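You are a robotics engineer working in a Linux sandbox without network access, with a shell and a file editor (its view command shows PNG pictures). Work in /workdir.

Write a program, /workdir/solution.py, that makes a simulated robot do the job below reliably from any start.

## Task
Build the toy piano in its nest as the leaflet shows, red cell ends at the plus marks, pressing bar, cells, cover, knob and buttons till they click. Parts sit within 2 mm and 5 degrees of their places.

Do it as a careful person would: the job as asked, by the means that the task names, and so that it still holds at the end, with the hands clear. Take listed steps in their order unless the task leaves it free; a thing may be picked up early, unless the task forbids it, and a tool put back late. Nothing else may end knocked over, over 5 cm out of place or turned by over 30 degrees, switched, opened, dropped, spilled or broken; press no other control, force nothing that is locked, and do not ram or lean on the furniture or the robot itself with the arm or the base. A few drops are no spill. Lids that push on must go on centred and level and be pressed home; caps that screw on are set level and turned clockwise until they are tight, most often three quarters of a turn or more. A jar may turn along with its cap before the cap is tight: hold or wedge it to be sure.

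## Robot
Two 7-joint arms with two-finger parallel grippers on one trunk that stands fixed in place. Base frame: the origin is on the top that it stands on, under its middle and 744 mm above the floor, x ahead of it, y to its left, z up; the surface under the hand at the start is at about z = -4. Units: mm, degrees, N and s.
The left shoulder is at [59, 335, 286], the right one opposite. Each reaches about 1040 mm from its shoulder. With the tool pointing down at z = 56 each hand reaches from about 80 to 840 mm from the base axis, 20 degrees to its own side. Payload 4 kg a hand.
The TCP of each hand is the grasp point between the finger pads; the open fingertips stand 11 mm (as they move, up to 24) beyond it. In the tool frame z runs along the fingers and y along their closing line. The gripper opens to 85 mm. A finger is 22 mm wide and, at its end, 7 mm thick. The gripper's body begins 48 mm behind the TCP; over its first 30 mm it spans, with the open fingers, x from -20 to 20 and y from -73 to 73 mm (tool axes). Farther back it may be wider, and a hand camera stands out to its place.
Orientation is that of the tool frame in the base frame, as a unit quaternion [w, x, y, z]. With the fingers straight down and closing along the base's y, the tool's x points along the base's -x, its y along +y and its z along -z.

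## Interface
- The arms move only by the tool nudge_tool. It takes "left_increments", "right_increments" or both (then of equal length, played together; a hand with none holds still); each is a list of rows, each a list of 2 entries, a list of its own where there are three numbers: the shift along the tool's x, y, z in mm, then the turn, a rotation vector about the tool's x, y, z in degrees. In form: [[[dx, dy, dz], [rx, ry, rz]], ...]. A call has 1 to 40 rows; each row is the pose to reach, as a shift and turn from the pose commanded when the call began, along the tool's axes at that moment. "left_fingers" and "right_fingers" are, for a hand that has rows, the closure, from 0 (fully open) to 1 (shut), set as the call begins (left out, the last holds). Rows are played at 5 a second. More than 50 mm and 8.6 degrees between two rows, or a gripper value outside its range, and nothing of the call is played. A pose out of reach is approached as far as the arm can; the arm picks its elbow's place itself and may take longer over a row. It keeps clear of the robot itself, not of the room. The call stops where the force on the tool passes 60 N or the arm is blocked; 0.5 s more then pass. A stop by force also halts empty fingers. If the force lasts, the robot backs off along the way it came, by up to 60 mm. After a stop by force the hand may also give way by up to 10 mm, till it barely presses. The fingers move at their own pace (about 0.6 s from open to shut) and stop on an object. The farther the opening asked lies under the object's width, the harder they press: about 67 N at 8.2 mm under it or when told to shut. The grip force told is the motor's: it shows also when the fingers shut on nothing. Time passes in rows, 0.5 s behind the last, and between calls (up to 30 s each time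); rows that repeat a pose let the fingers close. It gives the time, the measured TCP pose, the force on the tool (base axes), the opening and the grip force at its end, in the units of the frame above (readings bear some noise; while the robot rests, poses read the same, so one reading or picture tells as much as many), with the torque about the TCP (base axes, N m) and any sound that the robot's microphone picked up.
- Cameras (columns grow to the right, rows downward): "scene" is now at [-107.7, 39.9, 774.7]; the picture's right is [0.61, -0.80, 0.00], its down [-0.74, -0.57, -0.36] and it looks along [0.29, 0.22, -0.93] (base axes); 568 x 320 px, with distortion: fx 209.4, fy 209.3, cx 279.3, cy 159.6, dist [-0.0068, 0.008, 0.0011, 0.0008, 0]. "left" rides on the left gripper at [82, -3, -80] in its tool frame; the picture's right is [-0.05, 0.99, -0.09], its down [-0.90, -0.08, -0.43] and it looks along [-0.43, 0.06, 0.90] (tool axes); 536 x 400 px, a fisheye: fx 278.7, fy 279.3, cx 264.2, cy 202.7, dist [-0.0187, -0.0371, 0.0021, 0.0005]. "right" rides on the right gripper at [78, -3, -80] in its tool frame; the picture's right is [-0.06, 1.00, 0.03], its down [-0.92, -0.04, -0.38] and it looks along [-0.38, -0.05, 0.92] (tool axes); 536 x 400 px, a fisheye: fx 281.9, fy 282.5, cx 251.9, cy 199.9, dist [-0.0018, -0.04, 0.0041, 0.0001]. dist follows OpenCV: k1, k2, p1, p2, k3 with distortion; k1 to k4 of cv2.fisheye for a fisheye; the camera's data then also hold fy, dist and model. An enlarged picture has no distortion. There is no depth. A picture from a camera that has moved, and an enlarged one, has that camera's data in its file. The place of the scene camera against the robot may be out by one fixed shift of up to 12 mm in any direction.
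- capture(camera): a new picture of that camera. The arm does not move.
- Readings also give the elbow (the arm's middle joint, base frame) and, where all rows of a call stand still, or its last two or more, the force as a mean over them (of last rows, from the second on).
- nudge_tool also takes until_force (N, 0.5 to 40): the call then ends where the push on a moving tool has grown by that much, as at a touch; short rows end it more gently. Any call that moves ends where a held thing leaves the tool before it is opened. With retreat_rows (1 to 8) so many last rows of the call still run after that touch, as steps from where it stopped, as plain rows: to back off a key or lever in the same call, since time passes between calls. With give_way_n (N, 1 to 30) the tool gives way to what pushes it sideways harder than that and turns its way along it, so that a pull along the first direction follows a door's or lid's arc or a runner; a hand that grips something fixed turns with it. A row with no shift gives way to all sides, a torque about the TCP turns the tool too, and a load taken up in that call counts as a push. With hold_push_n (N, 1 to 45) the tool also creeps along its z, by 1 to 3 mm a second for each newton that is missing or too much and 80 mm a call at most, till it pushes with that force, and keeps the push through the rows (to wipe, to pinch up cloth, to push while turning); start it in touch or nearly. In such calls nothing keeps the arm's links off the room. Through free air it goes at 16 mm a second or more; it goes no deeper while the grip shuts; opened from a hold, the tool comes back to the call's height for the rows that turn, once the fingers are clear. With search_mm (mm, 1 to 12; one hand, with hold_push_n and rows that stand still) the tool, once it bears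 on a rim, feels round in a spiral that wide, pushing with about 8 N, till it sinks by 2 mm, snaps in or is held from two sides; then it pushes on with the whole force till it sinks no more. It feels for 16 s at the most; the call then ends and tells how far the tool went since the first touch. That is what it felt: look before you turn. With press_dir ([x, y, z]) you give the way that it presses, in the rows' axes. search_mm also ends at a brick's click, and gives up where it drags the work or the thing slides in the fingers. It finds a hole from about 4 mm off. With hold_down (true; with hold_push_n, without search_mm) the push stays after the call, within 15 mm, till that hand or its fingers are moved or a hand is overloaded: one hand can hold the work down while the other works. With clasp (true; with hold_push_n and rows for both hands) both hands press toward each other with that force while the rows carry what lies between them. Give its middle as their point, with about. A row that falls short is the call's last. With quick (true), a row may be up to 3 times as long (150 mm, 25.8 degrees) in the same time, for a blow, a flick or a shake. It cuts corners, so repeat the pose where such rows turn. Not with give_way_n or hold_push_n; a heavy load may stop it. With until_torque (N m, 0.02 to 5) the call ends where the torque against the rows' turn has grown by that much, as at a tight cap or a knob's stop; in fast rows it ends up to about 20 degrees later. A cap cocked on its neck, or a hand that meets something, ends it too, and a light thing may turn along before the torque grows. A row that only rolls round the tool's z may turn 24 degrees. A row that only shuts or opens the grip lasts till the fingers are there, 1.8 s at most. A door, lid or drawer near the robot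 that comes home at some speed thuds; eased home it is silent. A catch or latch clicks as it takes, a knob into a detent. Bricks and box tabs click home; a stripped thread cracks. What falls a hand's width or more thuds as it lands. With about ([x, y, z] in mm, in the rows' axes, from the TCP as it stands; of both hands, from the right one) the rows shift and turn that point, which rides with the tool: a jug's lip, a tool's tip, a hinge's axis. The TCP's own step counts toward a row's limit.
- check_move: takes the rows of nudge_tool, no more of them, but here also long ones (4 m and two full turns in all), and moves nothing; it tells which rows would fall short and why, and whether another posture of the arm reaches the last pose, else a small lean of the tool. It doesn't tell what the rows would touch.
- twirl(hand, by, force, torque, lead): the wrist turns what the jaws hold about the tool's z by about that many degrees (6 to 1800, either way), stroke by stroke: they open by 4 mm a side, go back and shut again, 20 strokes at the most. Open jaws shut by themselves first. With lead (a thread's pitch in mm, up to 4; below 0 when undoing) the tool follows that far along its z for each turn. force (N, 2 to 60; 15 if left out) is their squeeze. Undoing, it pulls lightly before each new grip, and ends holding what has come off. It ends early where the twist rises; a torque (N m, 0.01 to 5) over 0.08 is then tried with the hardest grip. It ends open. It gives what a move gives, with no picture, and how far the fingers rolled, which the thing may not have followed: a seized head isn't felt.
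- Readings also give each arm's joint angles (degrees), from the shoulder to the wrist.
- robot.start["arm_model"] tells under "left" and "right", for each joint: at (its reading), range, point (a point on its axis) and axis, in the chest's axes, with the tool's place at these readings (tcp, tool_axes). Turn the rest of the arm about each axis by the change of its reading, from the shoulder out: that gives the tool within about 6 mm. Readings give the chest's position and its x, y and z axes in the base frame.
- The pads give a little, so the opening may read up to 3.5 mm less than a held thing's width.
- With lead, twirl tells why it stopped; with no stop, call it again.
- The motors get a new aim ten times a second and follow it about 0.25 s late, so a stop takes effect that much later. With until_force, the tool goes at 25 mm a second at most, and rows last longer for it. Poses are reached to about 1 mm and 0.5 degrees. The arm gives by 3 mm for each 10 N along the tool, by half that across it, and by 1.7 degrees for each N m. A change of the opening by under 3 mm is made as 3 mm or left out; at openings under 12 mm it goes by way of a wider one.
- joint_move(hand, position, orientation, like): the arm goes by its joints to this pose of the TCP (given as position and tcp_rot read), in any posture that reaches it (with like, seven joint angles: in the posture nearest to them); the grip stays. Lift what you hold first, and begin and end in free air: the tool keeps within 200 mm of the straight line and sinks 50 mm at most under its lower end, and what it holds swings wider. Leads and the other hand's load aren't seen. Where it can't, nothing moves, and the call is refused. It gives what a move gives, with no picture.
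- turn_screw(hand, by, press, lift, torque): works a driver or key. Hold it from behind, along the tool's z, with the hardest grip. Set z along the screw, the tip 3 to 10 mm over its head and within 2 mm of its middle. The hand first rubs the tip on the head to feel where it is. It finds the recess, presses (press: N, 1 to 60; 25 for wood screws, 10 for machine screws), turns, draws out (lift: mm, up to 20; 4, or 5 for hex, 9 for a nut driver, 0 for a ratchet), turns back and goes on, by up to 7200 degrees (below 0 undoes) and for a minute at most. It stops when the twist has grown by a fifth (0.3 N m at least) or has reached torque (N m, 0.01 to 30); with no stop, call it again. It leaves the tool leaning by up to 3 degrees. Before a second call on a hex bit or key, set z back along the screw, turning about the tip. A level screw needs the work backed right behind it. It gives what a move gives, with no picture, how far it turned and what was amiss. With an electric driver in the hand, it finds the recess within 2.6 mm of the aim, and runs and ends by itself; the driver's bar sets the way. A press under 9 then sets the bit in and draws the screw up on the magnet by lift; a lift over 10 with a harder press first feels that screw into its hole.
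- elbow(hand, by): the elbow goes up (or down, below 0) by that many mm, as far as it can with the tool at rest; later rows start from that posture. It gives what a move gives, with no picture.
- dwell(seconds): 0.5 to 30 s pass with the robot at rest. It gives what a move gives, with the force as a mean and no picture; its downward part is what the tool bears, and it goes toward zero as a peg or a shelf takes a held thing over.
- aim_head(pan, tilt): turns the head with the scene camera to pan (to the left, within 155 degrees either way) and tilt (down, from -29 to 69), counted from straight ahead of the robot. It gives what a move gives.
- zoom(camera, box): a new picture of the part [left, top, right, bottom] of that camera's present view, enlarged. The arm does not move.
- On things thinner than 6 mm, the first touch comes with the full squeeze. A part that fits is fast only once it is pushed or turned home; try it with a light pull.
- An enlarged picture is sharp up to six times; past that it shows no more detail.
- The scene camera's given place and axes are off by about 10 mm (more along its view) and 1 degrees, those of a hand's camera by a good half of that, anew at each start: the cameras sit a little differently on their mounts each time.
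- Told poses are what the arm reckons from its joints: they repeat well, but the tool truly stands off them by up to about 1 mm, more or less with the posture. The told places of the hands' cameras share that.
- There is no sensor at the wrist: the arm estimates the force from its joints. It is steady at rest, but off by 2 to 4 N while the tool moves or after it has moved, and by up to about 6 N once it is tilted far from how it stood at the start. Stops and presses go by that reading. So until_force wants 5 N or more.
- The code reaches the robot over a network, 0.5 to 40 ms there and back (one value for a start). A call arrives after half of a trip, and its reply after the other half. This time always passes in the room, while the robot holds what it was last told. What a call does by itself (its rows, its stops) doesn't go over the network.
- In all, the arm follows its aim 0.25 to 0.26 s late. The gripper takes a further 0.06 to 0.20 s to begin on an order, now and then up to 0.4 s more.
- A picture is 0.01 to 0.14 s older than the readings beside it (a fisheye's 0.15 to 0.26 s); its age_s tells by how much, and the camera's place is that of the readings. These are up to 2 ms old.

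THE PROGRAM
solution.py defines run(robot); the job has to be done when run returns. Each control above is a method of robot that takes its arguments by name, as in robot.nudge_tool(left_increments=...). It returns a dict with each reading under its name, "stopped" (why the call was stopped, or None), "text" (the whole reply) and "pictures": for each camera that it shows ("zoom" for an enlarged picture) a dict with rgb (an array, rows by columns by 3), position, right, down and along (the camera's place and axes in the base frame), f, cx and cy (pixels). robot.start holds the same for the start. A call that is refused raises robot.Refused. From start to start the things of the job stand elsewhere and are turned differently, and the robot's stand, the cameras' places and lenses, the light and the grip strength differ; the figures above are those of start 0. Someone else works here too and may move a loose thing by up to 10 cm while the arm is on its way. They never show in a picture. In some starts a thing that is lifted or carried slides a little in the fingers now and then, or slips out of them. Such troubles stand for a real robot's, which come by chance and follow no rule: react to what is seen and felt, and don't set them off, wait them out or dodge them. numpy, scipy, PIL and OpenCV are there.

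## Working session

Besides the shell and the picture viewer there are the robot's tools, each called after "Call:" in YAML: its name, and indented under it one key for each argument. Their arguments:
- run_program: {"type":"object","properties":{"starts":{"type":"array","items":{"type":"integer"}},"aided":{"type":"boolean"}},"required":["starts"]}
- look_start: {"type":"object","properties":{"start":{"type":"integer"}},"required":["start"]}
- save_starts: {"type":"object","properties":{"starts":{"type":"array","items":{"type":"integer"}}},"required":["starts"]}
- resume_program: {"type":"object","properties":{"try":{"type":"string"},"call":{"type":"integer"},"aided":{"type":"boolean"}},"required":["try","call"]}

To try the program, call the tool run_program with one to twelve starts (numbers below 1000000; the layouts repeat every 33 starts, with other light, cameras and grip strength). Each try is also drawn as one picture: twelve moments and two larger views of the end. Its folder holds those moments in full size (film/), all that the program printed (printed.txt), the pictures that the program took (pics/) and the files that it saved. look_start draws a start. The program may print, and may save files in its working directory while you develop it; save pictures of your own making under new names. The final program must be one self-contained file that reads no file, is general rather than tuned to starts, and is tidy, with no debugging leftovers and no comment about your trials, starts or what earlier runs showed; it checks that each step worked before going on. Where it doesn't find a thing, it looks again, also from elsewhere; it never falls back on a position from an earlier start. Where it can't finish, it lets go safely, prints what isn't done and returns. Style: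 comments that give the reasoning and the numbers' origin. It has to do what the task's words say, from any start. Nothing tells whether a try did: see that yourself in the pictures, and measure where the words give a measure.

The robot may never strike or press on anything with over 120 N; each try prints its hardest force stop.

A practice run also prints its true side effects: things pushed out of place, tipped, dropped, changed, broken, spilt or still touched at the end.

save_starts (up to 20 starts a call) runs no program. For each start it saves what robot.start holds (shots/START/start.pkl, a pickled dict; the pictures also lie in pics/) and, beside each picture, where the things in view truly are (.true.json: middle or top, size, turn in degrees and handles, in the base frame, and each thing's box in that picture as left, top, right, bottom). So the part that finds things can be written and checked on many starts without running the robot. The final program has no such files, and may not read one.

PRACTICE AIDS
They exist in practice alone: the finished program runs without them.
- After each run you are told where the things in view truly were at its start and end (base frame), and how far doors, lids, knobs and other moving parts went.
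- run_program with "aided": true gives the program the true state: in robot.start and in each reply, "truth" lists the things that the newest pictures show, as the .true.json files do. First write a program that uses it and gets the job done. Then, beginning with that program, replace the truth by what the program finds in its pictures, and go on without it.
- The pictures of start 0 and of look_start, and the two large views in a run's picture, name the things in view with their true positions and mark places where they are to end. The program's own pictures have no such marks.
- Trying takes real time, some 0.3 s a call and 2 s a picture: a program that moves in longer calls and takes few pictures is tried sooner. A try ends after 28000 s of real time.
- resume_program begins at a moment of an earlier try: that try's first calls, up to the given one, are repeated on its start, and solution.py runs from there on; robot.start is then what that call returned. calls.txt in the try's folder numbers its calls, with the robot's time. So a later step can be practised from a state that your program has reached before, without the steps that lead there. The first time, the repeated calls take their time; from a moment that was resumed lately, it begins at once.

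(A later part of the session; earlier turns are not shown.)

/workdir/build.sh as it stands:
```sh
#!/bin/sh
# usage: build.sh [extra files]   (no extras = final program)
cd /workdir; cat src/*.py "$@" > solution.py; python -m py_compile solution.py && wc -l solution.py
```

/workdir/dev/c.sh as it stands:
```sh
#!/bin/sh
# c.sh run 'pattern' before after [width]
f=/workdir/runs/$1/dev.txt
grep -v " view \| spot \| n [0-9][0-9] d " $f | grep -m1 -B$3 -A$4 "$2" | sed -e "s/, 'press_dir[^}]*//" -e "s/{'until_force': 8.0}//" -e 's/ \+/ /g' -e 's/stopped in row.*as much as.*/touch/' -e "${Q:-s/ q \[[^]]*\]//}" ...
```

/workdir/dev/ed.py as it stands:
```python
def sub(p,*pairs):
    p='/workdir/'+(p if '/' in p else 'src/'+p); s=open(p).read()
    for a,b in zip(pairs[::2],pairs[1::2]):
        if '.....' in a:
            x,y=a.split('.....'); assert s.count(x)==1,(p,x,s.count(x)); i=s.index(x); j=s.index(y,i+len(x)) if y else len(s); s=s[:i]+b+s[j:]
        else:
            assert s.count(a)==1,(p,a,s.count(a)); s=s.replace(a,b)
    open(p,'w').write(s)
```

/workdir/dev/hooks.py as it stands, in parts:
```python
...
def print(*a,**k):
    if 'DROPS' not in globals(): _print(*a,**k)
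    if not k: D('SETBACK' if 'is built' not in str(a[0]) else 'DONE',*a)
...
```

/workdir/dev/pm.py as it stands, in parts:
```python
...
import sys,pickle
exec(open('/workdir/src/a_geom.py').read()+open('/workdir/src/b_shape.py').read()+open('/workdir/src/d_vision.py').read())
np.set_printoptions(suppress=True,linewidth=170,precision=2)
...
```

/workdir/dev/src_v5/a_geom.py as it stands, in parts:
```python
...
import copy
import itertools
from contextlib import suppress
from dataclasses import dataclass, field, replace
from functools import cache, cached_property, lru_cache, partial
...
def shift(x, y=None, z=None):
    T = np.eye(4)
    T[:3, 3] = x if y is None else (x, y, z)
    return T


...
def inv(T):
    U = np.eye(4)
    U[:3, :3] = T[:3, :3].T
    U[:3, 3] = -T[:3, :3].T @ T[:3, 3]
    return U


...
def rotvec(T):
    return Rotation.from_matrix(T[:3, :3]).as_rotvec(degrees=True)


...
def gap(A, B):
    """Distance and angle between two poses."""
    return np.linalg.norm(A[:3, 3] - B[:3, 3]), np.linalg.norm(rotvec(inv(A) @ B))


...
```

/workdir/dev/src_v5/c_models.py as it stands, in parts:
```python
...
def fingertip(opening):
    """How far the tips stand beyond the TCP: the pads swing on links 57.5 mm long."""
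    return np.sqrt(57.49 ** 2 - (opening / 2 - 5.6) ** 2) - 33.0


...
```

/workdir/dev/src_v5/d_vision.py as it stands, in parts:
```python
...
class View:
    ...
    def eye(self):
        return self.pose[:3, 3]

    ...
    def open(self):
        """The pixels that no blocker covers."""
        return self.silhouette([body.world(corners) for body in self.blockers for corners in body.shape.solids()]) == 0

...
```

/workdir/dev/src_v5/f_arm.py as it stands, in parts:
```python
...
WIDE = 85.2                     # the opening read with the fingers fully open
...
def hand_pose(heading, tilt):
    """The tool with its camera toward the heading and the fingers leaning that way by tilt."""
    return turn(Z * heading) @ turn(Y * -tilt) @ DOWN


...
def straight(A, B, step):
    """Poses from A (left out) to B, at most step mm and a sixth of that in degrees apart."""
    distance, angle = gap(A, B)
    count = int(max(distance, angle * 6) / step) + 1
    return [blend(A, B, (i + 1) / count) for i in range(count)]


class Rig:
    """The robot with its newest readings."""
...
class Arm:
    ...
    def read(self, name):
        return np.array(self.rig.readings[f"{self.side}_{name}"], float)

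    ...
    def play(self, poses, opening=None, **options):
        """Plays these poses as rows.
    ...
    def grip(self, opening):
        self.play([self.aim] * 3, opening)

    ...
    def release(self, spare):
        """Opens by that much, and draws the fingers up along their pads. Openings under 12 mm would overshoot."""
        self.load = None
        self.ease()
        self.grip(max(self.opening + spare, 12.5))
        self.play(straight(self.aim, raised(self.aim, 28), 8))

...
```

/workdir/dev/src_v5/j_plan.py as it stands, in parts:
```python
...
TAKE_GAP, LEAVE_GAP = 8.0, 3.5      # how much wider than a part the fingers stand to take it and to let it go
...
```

Call:
resume_program:
  try: "075_start307"
  call: 677
  aided: true

```text
start 307: the program ran to its end; ended at 1153 s after 3 calls; force stops 0; side effects: none; picture: runs/082_start307/film.png
truly, at the start (base frame, mm): contact board middle [467.0, 197.0, 7.0], turned 84.0 degrees; dome strip middle [520.0, 191.0, 8.0], turned -98.0 degrees; red piano key middle [347.0, 537.0, 3.0], turned -89.0 degrees; orange piano key middle [516.0, 440.0, 3.0], turned 66.0 degrees; yellow piano key middle [351.0, 613.0, 3.0], turned -124.0 degrees; green piano key middle [533.0, 599.0, 3.0], turned -129.0 degrees; teal piano key middle [656.0, 457.0, -1.0], turned -4.0 degrees; blue piano key middle [156.0, 379.0, -1.0], turned 17.0 degrees; purple piano key middle [658.0, 678.0, -1.0], turned 80.0 degrees; pink piano key middle [248.0, 622.0, -1.0], turned -15.0 degrees; large speaker middle [497.0, -200.0, -1.0], turned -128.0 degrees; key bar middle [557.0, 197.0, 10.0], turned 85.0 degrees; dry cell middle [382.0, 30.0, -1.0], turned -90.0 degrees; dry cell middle [382.0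, -66.0, 5.0], turned -24.0 degrees; dry cell middle [393.0, -248.0, 5.0], turned -139.0 degrees; piano cover middle [199.0, -72.0, 15.0], turned -123.0 degrees
truly, at the end (base frame, mm): red piano key middle [322.0, 311.0, 22.0], turned -98.0 degrees; orange piano key middle [318.0, 285.0, 22.0], turned -97.0 degrees; yellow piano key middle [314.0, 259.0, 22.0], turned -97.0 degrees; green piano key middle [311.0, 232.0, 22.0], turned -97.0 degrees; teal piano key middle [307.0, 206.0, 22.0], turned -97.0 degrees; blue piano key middle [304.0, 180.0, 22.0], turned -97.0 degrees; purple piano key middle [301.0, 154.0, 22.0], turned -98.0 degrees; pink piano key middle [297.0, 128.0, 22.0], turned -98.0 degrees; piano cover middle [370.0, 211.0, 40.0], turned -98.0 degrees; volume knob middle [365.0, 122.0, 48.0], turned 30.0 degrees; yellow tune button middle [339.0, 216.0, 47.0], turned 46.0 degrees; green tune button middle [334.0, 178.0, 47.0], turned 66.0 degrees; trick card pack middle [272.0, -488.0, 5.0], turned -81.0 degrees
dry cell [380.0, 141.0, 14.0] [48.0, 13.0, 14.0] yaw -97.0 tilt 143 [4.0, 23.0]
dry cell [387.0, 192.0, 14.0] [48.0, 13.0, 14.0] yaw -98.0 tilt 13 [5.0, 22.0]
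dry cell [394.0, 243.0, 13.0] [48.0, 13.0, 14.0] yaw -97.0 tilt 13 [5.0, 22.0]
piano cover [370.0, 211.0, 40.0] [242.0, 106.0, 44.0] yaw -98.0 tilt 0 [17.0, 62.0]
volume knob [365.0, 122.0, 48.0] [26.0, 26.0, 14.0] yaw 30.0 tilt 0 [41.0, 55.0]
yellow tune button [339.0, 216.0, 47.0] [17.0, 17.0, 15.0] yaw 46.0 tilt 0 [39.0, 54.0]
green tune button [334.0, 178.0, 47.0] [17.0, 17.0, 15.0] yaw 66.0 tilt 0 [39.0, 54.0]
```

```bash
cd /workdir && ./build.sh && cmp solution.py dev/final_v3.py
```

```text
2945 solution.py
```

```bash
cd /workdir && cat > /tmp/opts.py <<'E'

def run(robot):
    rig=Rig(robot)
    def knob(): return [(t['centre'],t['foot_top_z']) for c in ('left','right','scene') for t in robot.capture(camera=c).get('truth') or [] if 'knob' in t['name']][:1]
    r=robot.dwell(seconds=0.5)
    side=min(('left','right'),key=lambda s:np.linalg.norm(np.subtract(r[s+'_position'],(365,122,200))))
    def pose(r):
        T=np.eye(4); T[:3,:3]=Rotation.from_quat(np.roll(r[side+'_tcp_rot'],-1)).as_matrix(); T[:3,3]=r[side+'_position']; return T
    def go(r,Ts,**o):
        b=inv(pose(r)); r=robot.nudge_tool(**{side+'_increments':[[(b@T)[:3,3].tolist(),rotvec(b@T).tolist()] for T in Ts],side+'_fingers':1.0},**o)
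        print(np.round(r[side+'_position'],1),r[side+'_ft_force'],r.get('heard'),knob()); return r
    A=pose(r); B=min((shift(365,122,55+fingertip(0)+15)@hand_pose(h,0) for h in range(0,360,10)),key=lambda T:gap(A,T)[1])
    r=go(r,straight(A,shift(Z*40)@B,25)+[shift(Z*20)@B,B,B])
    r=go(r,straight(B,shift(Z*-22)@B,2),until_force=8)
    for f in (10,15,25,35,8): r=go(r,[pose(r)]*6,hold_push_n=f)
    go(r,[shift(Z*10)@pose(r),shift(Z*30)@pose(r)])
E
./build.sh /tmp/opts.py
```

```text
2961 solution.py
```

Call:
resume_program:
  try: "075_start307"
  call: 677
  aided: true

```text
start 307: the program ran to its end; ended at 1173 s after 33 calls; force stops 0; side effects: none; picture: runs/083_start307/film.png
truly, at the start (base frame, mm): contact board middle [467.0, 197.0, 7.0], turned 84.0 degrees; dome strip middle [520.0, 191.0, 8.0], turned -98.0 degrees; red piano key middle [347.0, 537.0, 3.0], turned -89.0 degrees; orange piano key middle [516.0, 440.0, 3.0], turned 66.0 degrees; yellow piano key middle [351.0, 613.0, 3.0], turned -124.0 degrees; green piano key middle [533.0, 599.0, 3.0], turned -129.0 degrees; teal piano key middle [656.0, 457.0, -1.0], turned -4.0 degrees; blue piano key middle [156.0, 379.0, -1.0], turned 17.0 degrees; purple piano key middle [658.0, 678.0, -1.0], turned 80.0 degrees; pink piano key middle [248.0, 622.0, -1.0], turned -15.0 degrees; large speaker middle [497.0, -200.0, -1.0], turned -128.0 degrees; key bar middle [557.0, 197.0, 10.0], turned 85.0 degrees; dry cell middle [382.0, 30.0, -1.0], turned -90.0 degrees; dry cell middle [382.0, -66.0, 5.0], turned -24.0 degrees; dry cell middle [393.0, -248.0, 5.0], turned -139.0 degrees; piano cover middle [199.0, -72.0, 15.0], turned -123.0 degrees
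truly, at the end (base frame, mm): contact board middle [283.0, 222.0, 6.0], turned 82.0 degrees; dome strip middle [283.0, 222.0, 11.0], turned -98.0 degrees; red piano key middle [322.0, 311.0, 22.0], turned -98.0 degrees; orange piano key middle [318.0, 285.0, 22.0], turned -97.0 degrees; yellow piano key middle [314.0, 258.0, 22.0], turned -97.0 degrees; green piano key middle [311.0, 232.0, 22.0], turned -97.0 degrees; teal piano key middle [307.0, 206.0, 22.0], turned -97.0 degrees; blue piano key middle [304.0, 180.0, 22.0], turned -97.0 degrees; purple piano key middle [301.0, 154.0, 22.0], turned -98.0 degrees; pink piano key middle [297.0, 127.0, 22.0], turned -98.0 degrees; piano cover middle [369.0, 211.0, 40.0], turned -98.0 degrees; volume knob middle [365.0, 122.0, 46.0], turned 30.0 degrees; red tune button middle [344.0, 253.0, 47.0], turned 29.0 degrees; yellow tune button middle [339.0, 215.0, 47.0], turned 46.0 degrees; green tune button middle [334.0, 178.0, 47.0], turned 66.0 degrees; piano case middle [339.0, 215.0, 17.0], turned -98.0 degrees
[365.  121.6  94.8] [-0.2, 0.5, -1.0] None [([365.0, 122.0, 48.0], [41.0, 55.0])]
[365.4 122.5  78.7] [1.4, 0.3, -1.5] None [([365.0, 122.0, 48.0], [40.0, 55.0])]
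[365.7 122.2  78.4] [-1.2, 1.7, 10.0] None [([366.0, 122.0, 47.0], [40.0, 55.0])]
[365.7 122.1  78.2] [-2.5, 2.8, 16.8] None [([366.0, 122.0, 47.0], [40.0, 54.0])]
[365.7 121.9  78. ] [-4.1, 2.9, 26.0] None [([366.0, 122.0, 47.0], [40.0, 54.0])]
[365.7 121.7  76.7] [-6.2, 5.9, 36.6] snap [([365.0, 122.0, 46.0], [39.0, 53.0])]
[365.5 121.7  77.2] [-0.6, 2.0, 8.0] None [([365.0, 122.0, 46.0], [39.0, 53.0])]
[365.  122.3 103.1] [1.0, -0.2, -2.7] None [([365.0, 122.0, 46.0], [39.0, 54.0])]
```

```bash
cd /workdir && ./build.sh && cmp solution.py dev/final_v3.py
```

```text
2945 solution.py
```

```bash
cd /workdir && grep -n "LEAVE_GAP *[,=].*#\|^.*LEAVE_GAP.*= " src/*.py | head -3; cat > /tmp/opts.py <<'E'

def run(robot):
    s=robot.start
    side=min(('left','right'),key=lambda k:np.linalg.norm(np.subtract(s[k+'_position'],(365,122,60))))
    def show(tag,r): print(tag,np.round(r[side+'_position'],1),r[side+'_tcp_rot'],r[side+'_ft_force'],'o',r[side+'_opening'],r[side+'_grip_force'],r.get('heard'),[(t['centre'],t['foot_top_z']) for c in (side,'scene') for t in robot.capture(camera=c).get('truth') or [] if 'knob' in t['name']][:1])
    show('start',s)
    r=robot.nudge_tool(**{side+'_increments':[[[0,0,0],[0,0,0]]]*3,side+'_fingers':1-(s[side+'_opening']+LEAVE_GAP)/WIDE}); show('open %.1f'%(r['time']-s['time']),r)
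    r=robot.nudge_tool(**{side+'_increments':[[[0,0,-7*i],[0,0,0]] for i in (1,2,3,4)]}); show('up',r)
E
./build.sh /tmp/opts.py; cp /tmp/opts.py dev/probe3_opts.py
```

```text
src/j_plan.py:4:TAKE_GAP, LEAVE_GAP = 8.0, 3.5      # how much wider than a part the fingers stand to take it and to let it go
2953 solution.py
```

Call:
resume_program:
  try: "075_start307"
  call: 584
  aided: true

```text
start 307: the program ran to its end; ended at 1011 s after 8 calls; force stops 0; side effects: the hand isn't clear of piano knob; picture: runs/084_start307/film.png
truly, at the start (base frame, mm): contact board middle [467.0, 197.0, 7.0], turned 84.0 degrees; dome strip middle [520.0, 191.0, 8.0], turned -98.0 degrees; red piano key middle [347.0, 537.0, 3.0], turned -89.0 degrees; orange piano key middle [516.0, 440.0, 3.0], turned 66.0 degrees; yellow piano key middle [351.0, 613.0, 3.0], turned -124.0 degrees; green piano key middle [533.0, 599.0, 3.0], turned -129.0 degrees; teal piano key middle [656.0, 457.0, -1.0], turned -4.0 degrees; blue piano key middle [156.0, 379.0, -1.0], turned 17.0 degrees; purple piano key middle [658.0, 678.0, -1.0], turned 80.0 degrees; pink piano key middle [248.0, 622.0, -1.0], turned -15.0 degrees; large speaker middle [497.0, -200.0, -1.0], turned -128.0 degrees; key bar middle [557.0, 197.0, 10.0], turned 85.0 degrees; dry cell middle [382.0, 30.0, -1.0], turned -90.0 degrees; dry cell middle [382.0, -66.0, 5.0], turned -24.0 degrees; dry cell middle [393.0, -248.0, 5.0], turned -139.0 degrees; piano cover middle [199.0, -72.0, 15.0], turned -123.0 degrees
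truly, at the end (base frame, mm): contact board middle [283.0, 223.0, 6.0], turned 82.0 degrees; dome strip middle [283.0, 223.0, 11.0], turned -98.0 degrees; red piano key middle [321.0, 311.0, 22.0], turned -97.0 degrees; orange piano key middle [317.0, 285.0, 22.0], turned -97.0 degrees; yellow piano key middle [314.0, 259.0, 22.0], turned -97.0 degrees; green piano key middle [311.0, 232.0, 22.0], turned -97.0 degrees; teal piano key middle [307.0, 207.0, 22.0], turned -97.0 degrees; blue piano key middle [304.0, 180.0, 22.0], turned -97.0 degrees; purple piano key middle [301.0, 154.0, 22.0], turned -98.0 degrees; pink piano key middle [297.0, 128.0, 22.0], turned -97.0 degrees; large speaker middle [399.0, 299.0, 9.0], turned 88.0 degrees; key bar middle [350.0, 214.0, 31.0], turned -97.0 degrees; dry cell middle [380.0, 142.0, 14.0], turned -97.0 degrees; dry cell middle [387.0, 192.0, 14.0], turned -98.0 degrees; piano cover middle [369.0, 212.0, 40.0], turned -97.0 degrees; volume knob middle [365.0, 123.0, 48.0], turned 30.0 degrees
start [365.4 124.1  62.9] [-0.002, 0.751, -0.66, -0.003] [-2.4, -0.4, 7.2] o 23.5 33.2 None [([365.0, 123.0, 47.0], [39.0, 54.0])]
open 2.6 [365.1 123.9  64. ] [-0.002, 0.751, -0.66, -0.003] [-0.8, 1.5, -0.6] o 26.9 0.0 pop [([365.0, 123.0, 48.0], [41.0, 55.0])]
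up [365.3 123.6  86.9] [-0.002, 0.751, -0.66, -0.003] [-0.1, 1.1, -0.8] o 26.9 0.1 None [([365.0, 123.0, 48.0], [41.0, 55.0])]
```

```bash
cd /workdir && ./build.sh; for d in runs/067*; do awk '/PLAN .* knob/{p=1} p&&/grip<release/{print prev; print; exit} {prev=$0}' $d/dev.txt | sed -e 's/.* F \[/F [/' | tr '\n' '|'; echo; done
```

```text
2945 solution.py
F [0.0, -3.3, 8.0] o 25.3 17.7 q [76, 51, 25, 76, -23, 58, -133]  |F [1.0, -1.5, -0.8] o 28.8 0.0 q [76, 51, 25, 76, -23, 58, -133]  {'heard': 'pop'}|
F [1.0, -1.2, 8.0] o 25.9 82.6 q [15, 19, 9, 141, -9, 21, -85]  |F [0.6, 0.0, 1.2] o 29.5 0.0 q [15, 19, 9, 141, -9, 21, -85]  |
F [-2.4, -2.9, 7.7] o 26.8 81.2 q [77, 64, 30, 46, -28, 75, -136]  |F [-1.2, 0.1, 1.1] o 30.5 0.1 q [77, 64, 30, 46, -28, 75, -136]  |
F [-1.2, -3.6, 6.7] o 25.2 19.7 q [5, 29, -20, 126, 22, 28, 55]  |F [-0.3, -3.7, 0.5] o 28.4 0.0 q [5, 29, -20, 126, 22, 28, 55]  |
F [-2.6, 1.2, 6.8] o 24.8 70.1 q [7, 28, -14, 126, 15, 27, 66]  |F [-1.7, 0.3, 0.9] o 28.1 0.1 q [7, 28, -14, 126, 15, 27, 66]  |
F [-1.7, 0.1, 8.3] o 27.2 33.6 q [18, 28, 6, 125, -7, 28, -82]  |F [-0.6, 0.3, -0.4] o 31.4 0.1 q [18, 28, 6, 125, -7, 28, -82]  |
F [1.2, -1.2, 7.3] o 23.5 90.6 q [81, 70, 38, 35, -36, 82, -124]  |F [2.1, 1.2, 0.1] o 27.3 0.0 q [81, 70, 38, 35, -36, 82, -124]  |
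F [3.0, -1.0, 7.7] o 25.3 64.5 q [72, 45, 35, 94, -32, 51, -123]  |F [1.9, 1.1, -0.9] o 28.8 0.1 q [72, 45, 35, 94, -32, 51, -123]  |
F [-2.5, 0.1, 14.0] o 25.9 67.5 q [4, 25, -15, 130, 15, 26, 63]  {'heard': 'snap'}|F [0.1, -0.9, -0.2] o 29.5 0.1 q [4, 25, -15, 130, 15, 26, 63]  |
F [-1.4, -0.8, 6.9] o 27.2 85.0 q [-20, 26, -29, 134, 29, 27, 59]  |F [0.2, -1.3, -2.7] o 30.8 0.1 q [-20, 26, -29, 134, 28, 27, 60]  |
F [-0.1, -4.3, 8.4] o 25.5 30.8 q [71, 49, 19, 77, -18, 57, -132]  |F [1.5, -1.4, -0.4] o 28.9 0.1 q [71, 49, 19, 77, -18, 57, -132]  |
F [-2.7, -0.3, 8.7] o 26.8 33.9 q [53, 28, 28, 127, -28, 31, -91]  |F [-1.3, 0.2, 0.6] o 30.8 0.0 q [53, 28, 28, 127, -28, 30, -91]  |
```

```bash
cd /workdir && cat runs/0[4-7]*/dev.txt | grep -o "'heard': '[^']*'" | sort | uniq -c; for f in runs/0[3-7]*/dev.txt; do awk -v f=$(basename $(dirname $f)) '/PLAN/{p=$3" "$4} /pop/{print f, p, $0}' $f; done | sed -e "s/, 'press_dir[^}]*//" -e 's/ q \[[^]]*\]//' -e 's/ p \[[^]]*\]//' -e 's/ nudge//' -e 's/ \+/ /g' -e 's/_start/ /' | cut -c1-140 | tail -50
```

```text
      2 'heard': 'pop'
    566 'heard': 'snap'
      1 'heard': 'thud'
      1 'heard': 'thud, thud'
030 100 purple knob 1544.9 c771 r grip<release<insert 3 F [1.4, 0.2, 0.0] o 30.8 0.1 {'heard': 'pop'}
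061 269 cell 1 job.__dict__.pop('_u',None); _wrap(Job,'install',_once); job.build()
067 287 purple knob 1013.9 c580 r grip<release<insert 3 F [1.0, -1.5, -0.8] o 28.8 0.0 {'heard': 'pop'}
067 291 key bar 717.5 c425 l grip<release<insert 3 F [-1.7, 0.5, -0.8] o 16.8 0.0 {'heard': 'pop'}
```

```bash
cd /workdir && for r in 030_start100 067_start287 067_start291; do echo == $r; dev/c.sh $r "'pop'" 5 1 135 | sed -e 's/<press_till_click<insert//' -e "s/{'hold_push_n': //"; done; grep -n "clicked" src/*.py | cut -c1-150
```

```text
== 030_start100
1535.5 c766 r press 6 15} p [341.3, -149.4, 77.0] F [-2.2, -0.3, 14.6] o 26.8 45.2 
1537.3 c767 r press 6 25} p [341.3, -149.4, 76.9] F [-2.0, -0.5, 24.0] o 26.8 44.6 
1539.0 c768 r press 6 35} p [341.4, -149.5, 74.8] F [-2.9, -0.2, 33.0] o 26.8 44.8 
1540.8 c769 r press 6 45} p [341.3, -149.4, 69.2] F [-3.3, 0.8, 43.7] o 26.8 44.6 {'heard': 'sn
1542.5 c770 r press 6 8} p [341.3, -149.3, 69.3] F [-1.0, -0.8, 10.0] o 26.8 45.0 
1544.9 c771 r grip<release<insert 3 p [341.1, -148.9, 70.3] F [1.4, 0.2, 0.0] o 30.8 0.1 {'heard': 'pop'}
1546.2 c772 r release<insert<advance 4 p [341.8, -149.7, 90.6] F [-1.5, 0.7, -3.4] o 30.8 0.0 
== 067_start287
1004.0 c575 r move<insert<advance 3 p [325.0, 185.9, 87.5] F [0.3, -1.6, 0.2] o 26.4 19.2 
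1006.3 c576 r move<feel<insert 9 p [325.0, 186.1, 77.3] F [0.5, -3.1, 3.5] o 26.4 19.4 
1008.0 c577 r press 6 15.0} p [325.0, 186.4, 76.9] F [-0.7, -7.0, 14.0] o 26.4 19.7 
1009.8 c578 r press 6 25.0} p [324.9, 186.9, 70.5] F [-2.8, -7.5, 25.5] o 25.3 18.0 {'heard': '
1011.5 c579 r press 6 8.0} p [324.9, 186.9, 70.6] F [0.0, -3.3, 8.0] o 25.3 17.7 
1013.9 c580 r grip<release<insert 3 p [325.0, 187.0, 71.6] F [1.0, -1.5, -0.8] o 28.8 0.0 {'heard': 'pop'}
1015.2 c581 r release<insert<advance 4 p [324.8, 185.9, 93.8] F [-1.3, -1.0, -2.4] o 28.8 0.0 
== 067_start291
 707.7 fit#679 measure<insert<advance [143, 144, 145] sc 0.82 n 2568 d [-0.96 0.63 0.16] [-0.11 -0.04 -0.11] s 0.944
 709.7 c421 l move<insert<advance 3 p [364.3, 299.7, 66.6] F [-0.1, 1.3, 0.5] o 13.2 56.3 
 711.8 c422 l move<feel<insert 8 p [364.9, 299.6, 56.3] F [-3.1, -1.7, 4.2] o 13.2 55.5 
 713.6 c423 l press 6 15.0} p [364.3, 298.9, 53.3] F [-6.3, -1.7, 15.9] o 13.2 56.4 {'heard': '
 715.3 c424 l press 6 8.0} p [364.3, 299.0, 53.4] F [-5.1, -1.7, 9.8] o 13.2 56.2 
 717.5 c425 l grip<release<insert 3 p [364.8, 299.0, 54.4] F [-1.7, 0.5, -0.8] o 16.8 0.0 {'heard': 'pop'}
 718.9 c426 l release<insert<advance 4 p [365.6, 299.9, 78.0] F [-1.4, 2.6, 0.0] o 16.8 0.1 
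src/f_arm.py:44:        self.clicked = False
src/f_arm.py:52:        self.clicked |= any(sound in str(reply.get("heard")) for sound in ("snap", "click"))
src/f_arm.py:315:            if self.rig.clicked or force > most + 8 or np.linalg.norm(drift) > 6:
src/f_arm.py:319:            if self.press(min(force, most), before - taken_back)["stopped"] and not self.rig.clicked:
src/f_arm.py:322:        if not self.rig.clicked and most > 45 and self.read("ft_force")[2] > 40:
src/l_job.py:375:                if self.rig.clicked or not jammed() and self.lined_up(part, arm):
src/l_job.py:423:        if not self.rig.clicked:
src/l_job.py:456:        part.dropped = self.rig.clicked = False
src/l_job.py:474:            elif not self.rig.clicked:
src/l_job.py:499:        setbacks, self.rig.clicked = 0, False
src/l_job.py:509:                # Pulling at a part that has clicked home would lift the piano out of its nest.
src/l_job.py:510:                part.seated = part.kind.clicks and self.rig.clicked and not part.dropped
```

```bash
cd /workdir && python - <<'E'
exec(open('/workdir/dev/ed.py').read())
sub('f_arm.py','''        self.clicked |= any(sound in str(reply.get("heard")) for sound in ("snap", "click"))
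''','''        # A catch snaps as it takes and pops as it lets go again, so the last of these sounds counts.
        for sound in re.findall("snap|click|pop", str(reply.get("heard"))):
            self.clicked = sound != "pop"
''')
sub('a_geom.py','''import itertools
''','''import itertools
import re
''')
E
sed -e "s/\[\[\[0,0,0\],\[0,0,0\]\]\]\*3/[[[0,0,1.5],[0,0,0]]]*3/" dev/probe3_opts.py > /tmp/opts.py; ./build.sh /tmp/opts.py; cat runs/06[67]*/dev.txt | awk '/ c[0-9]+ /{ if ($0~/grip<release<insert/ && last~/press/) printf "%.1f\n",$1-t; t=$1; last=$0}' | sort | uniq -c | tr '\n' ';'
```

```text
2956 solution.py
      1 1.3;      2 1.5;      3 1.6;     62 1.7;     35 1.8;     31 1.9;     26 2.0;      6 2.1;      7 2.2;      2 2.3;      6 2.4;      1 2.6;
```

Call:
resume_program:
  try: "075_start307"
  call: 584
  aided: true

```text
start 307: the program ran to its end; ended at 1010 s after 8 calls; force stops 0; side effects: the hand isn't clear of piano knob; picture: runs/085_start307/film.png
truly, at the start (base frame, mm): contact board middle [467.0, 197.0, 7.0], turned 84.0 degrees; dome strip middle [520.0, 191.0, 8.0], turned -98.0 degrees; red piano key middle [347.0, 537.0, 3.0], turned -89.0 degrees; orange piano key middle [516.0, 440.0, 3.0], turned 66.0 degrees; yellow piano key middle [351.0, 613.0, 3.0], turned -124.0 degrees; green piano key middle [533.0, 599.0, 3.0], turned -129.0 degrees; teal piano key middle [656.0, 457.0, -1.0], turned -4.0 degrees; blue piano key middle [156.0, 379.0, -1.0], turned 17.0 degrees; purple piano key middle [658.0, 678.0, -1.0], turned 80.0 degrees; pink piano key middle [248.0, 622.0, -1.0], turned -15.0 degrees; large speaker middle [497.0, -200.0, -1.0], turned -128.0 degrees; key bar middle [557.0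, 197.0, 10.0], turned 85.0 degrees; dry cell middle [382.0, 30.0, -1.0], turned -90.0 degrees; dry cell middle [382.0, -66.0, 5.0], turned -24.0 degrees; dry cell middle [393.0, -248.0, 5.0], turned -139.0 degrees; piano cover middle [199.0, -72.0, 15.0], turned -123.0 degrees
truly, at the end (base frame, mm): contact board middle [283.0, 223.0, 6.0], turned 82.0 degrees; dome strip middle [283.0, 223.0, 11.0], turned -98.0 degrees; red piano key middle [321.0, 312.0, 22.0], turned -98.0 degrees; orange piano key middle [318.0, 285.0, 22.0], turned -97.0 degrees; yellow piano key middle [314.0, 259.0, 22.0], turned -97.0 degrees; green piano key middle [311.0, 233.0, 22.0], turned -97.0 degrees; teal piano key middle [307.0, 207.0, 22.0], turned -97.0 degrees; blue piano key middle [303.0, 180.0, 22.0], turned -98.0 degrees; purple piano key middle [300.0, 154.0, 22.0], turned -98.0 degrees; pink piano key middle [297.0, 128.0, 22.0], turned -98.0 degrees; piano cover middle [369.0, 212.0, 40.0], turned -98.0 degrees; volume knob middle [365.0, 123.0, 46.0], turned 30.0 degrees; red tune button middle [451.0, -143.0, 6.0], turned 113.0 degrees; yellow tune button middle [498.0, 12.0, 0.0], turned 129.0 degrees; green tune button middle [560.0, -55.0, 0.0], turned -62.0 degrees; piano case middle [339.0, 216.0, 17.0], turned -98.0 degrees
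start [365.4 124.1  62.9] [-0.002, 0.751, -0.66, -0.003] [-2.4, -0.4, 7.2] o 23.5 33.2 None [([365.0, 123.0, 47.0], [39.0, 54.0])]
open 1.1 [366.  124.2  62.8] [-0.004, 0.751, -0.66, -0.003] [-1.8, -0.3, 10.0] o 27.6 1.7 None [([365.0, 123.0, 46.0], [39.0, 53.0])]
up [365.  122.7  85.7] [-0.003, 0.751, -0.66, -0.003] [-0.4, 0.3, -0.9] o 26.9 0.0 None [([365.0, 123.0, 46.0], [39.0, 54.0])]
```

```bash
cd /workdir && ./build.sh
```

```text
2948 solution.py
```

```bash
cd /workdir && python - <<'E'
exec(open('/workdir/dev/ed.py').read())
sub('f_arm.py','''        self.grip(max(self.opening + spare, 12.5))
''','''        # As a push ends, the hand rises by 1 mm, and fingers that are slow to open would pull the part out of its catch.
        self.play([shift(Z * -1.5 * self.rig.clicked) @ self.aim] * 5, max(self.opening + spare, 12.5))
''')
E
dev/b.sh '
UPTO=17
def resumed(job):
    for a in job.arms: a.aim,a.aim_readings,a.load=a.pose,1,None; a.parked=a.pose[2,3]>290 and abs(a.pose[1,3])>600
    p,a=job.parts[16],job.arms[1]
    job.rig.clicked=True
    a.grip(a.opening+LEAVE_GAP); a.play(straight(a.aim, raised(a.aim, 28), 8))
    _print("clicked after release",job.rig.clicked)
    job.check_seat(p,a,4); job.press_home(p)
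    _print("clicked at the end",job.rig.clicked,[t["foot_top_z"] for t in job.rig.robot.capture(camera="right")["truth"] if "knob" in t["name"]])
' 067_start287 558
```

```text
3107 solution.py
```

Call:
resume_program:
  try: "067_start287"
  call: 579
  aided: true

```text
start 287: the program ran to its end; ended at 1032 s after 13 calls; force stops 0; side effects: none; picture: runs/086_start287/film.png
truly, at the start (base frame, mm): contact board middle [406.0, 284.0, 12.0], turned -94.0 degrees; dome strip middle [461.0, 289.0, 14.0], turned -86.0 degrees; red piano key middle [164.0, 602.0, 8.0], turned 81.0 degrees; orange piano key middle [128.0, 197.0, 4.0], turned -153.0 degrees; yellow piano key middle [308.0, 667.0, 8.0], turned -86.0 degrees; green piano key middle [324.0, 546.0, 8.0], turned -31.0 degrees; teal piano key middle [163.0, 491.0, 8.0], turned -96.0 degrees; blue piano key middle [143.0, 684.0, 8.0], turned -101.0 degrees; purple piano key middle [306.0, 617.0, 8.0], turned 96.0 degrees; pink piano key middle [437.0, 579.0, 4.0], turned 19.0 degrees; large speaker middle [535.0, 13.0, 4.0], turned 68.0 degrees; key bar middle [509.0, 274.0, 15.0], turned 100.0 degrees; dry cell middle [381.0, 126.0, 5.0], turned 177.0 degrees; dry cell middle [411.0, -60.0, 11.0], turned -135.0 degrees; dry cell middle [313.0, -71.0, 5.0], turned -122.0 degrees; piano cover middle [165.0, -75.0, 21.0], turned -77.0 degrees
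truly, at the end (base frame, mm): contact board middle [218.0, 272.0, 11.0], turned -86.0 degrees; dome strip middle [218.0, 272.0, 17.0], turned -86.0 degrees; red piano key middle [239.0, 372.0, 28.0], turned -85.0 degrees; orange piano key middle [241.0, 345.0, 28.0], turned -86.0 degrees; yellow piano key middle [243.0, 317.0, 28.0], turned -86.0 degrees; green piano key middle [245.0, 288.0, 28.0], turned -86.0 degrees; teal piano key middle [247.0, 260.0, 28.0], turned -86.0 degrees; blue piano key middle [249.0, 232.0, 28.0], turned -86.0 degrees; purple piano key middle [251.0, 204.0, 28.0], turned -86.0 degrees; pink piano key middle [253.0, 176.0, 28.0], turned -86.0 degrees; large speaker middle [323.0, 376.0, 15.0], turned 117.0 degrees; key bar middle [291.0, 277.0, 38.0], turned 94.0 degrees; dry cell middle [333.0, 262.0, 19.0], turned -86.0 degrees; dry cell middle [329.0, 316.0, 19.0], turned -86.0 degrees; dry cell middle [337.0, 208.0, 19.0], turned -86.0 degrees; piano cover middle [311.0, 279.0, 47.0], turned -86.0 degrees
clicked after release False
clicked at the end True []
```

```bash
cd /workdir && ./build.sh && cp solution.py dev/final_v4.py && rm -rf dev/src_v6 && cp -r src dev/src_v6; grep "heard" runs/086_start287/dev.txt | sed -e "s/, 'press_dir[^}]*//" -e 's/ q \[[^]]*\]//' | cut -c1-170
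```

```text
2949 solution.py
1013.7    c559 nudge r grip<resumed<run 3  p [325.0, 187.0, 71.5] F [1.2, -1.5, -1.0] o 28.8 0.0  {'heard': 'pop'}
1028.2    c568 nudge r press<press_till_click<press_home 6 {'hold_push_n': 25.0} p [325.0, 186.3, 85.8] F [-2.0, -8.4, 24.5] o 0.0 10.1  {'heard': 'snap'}
```

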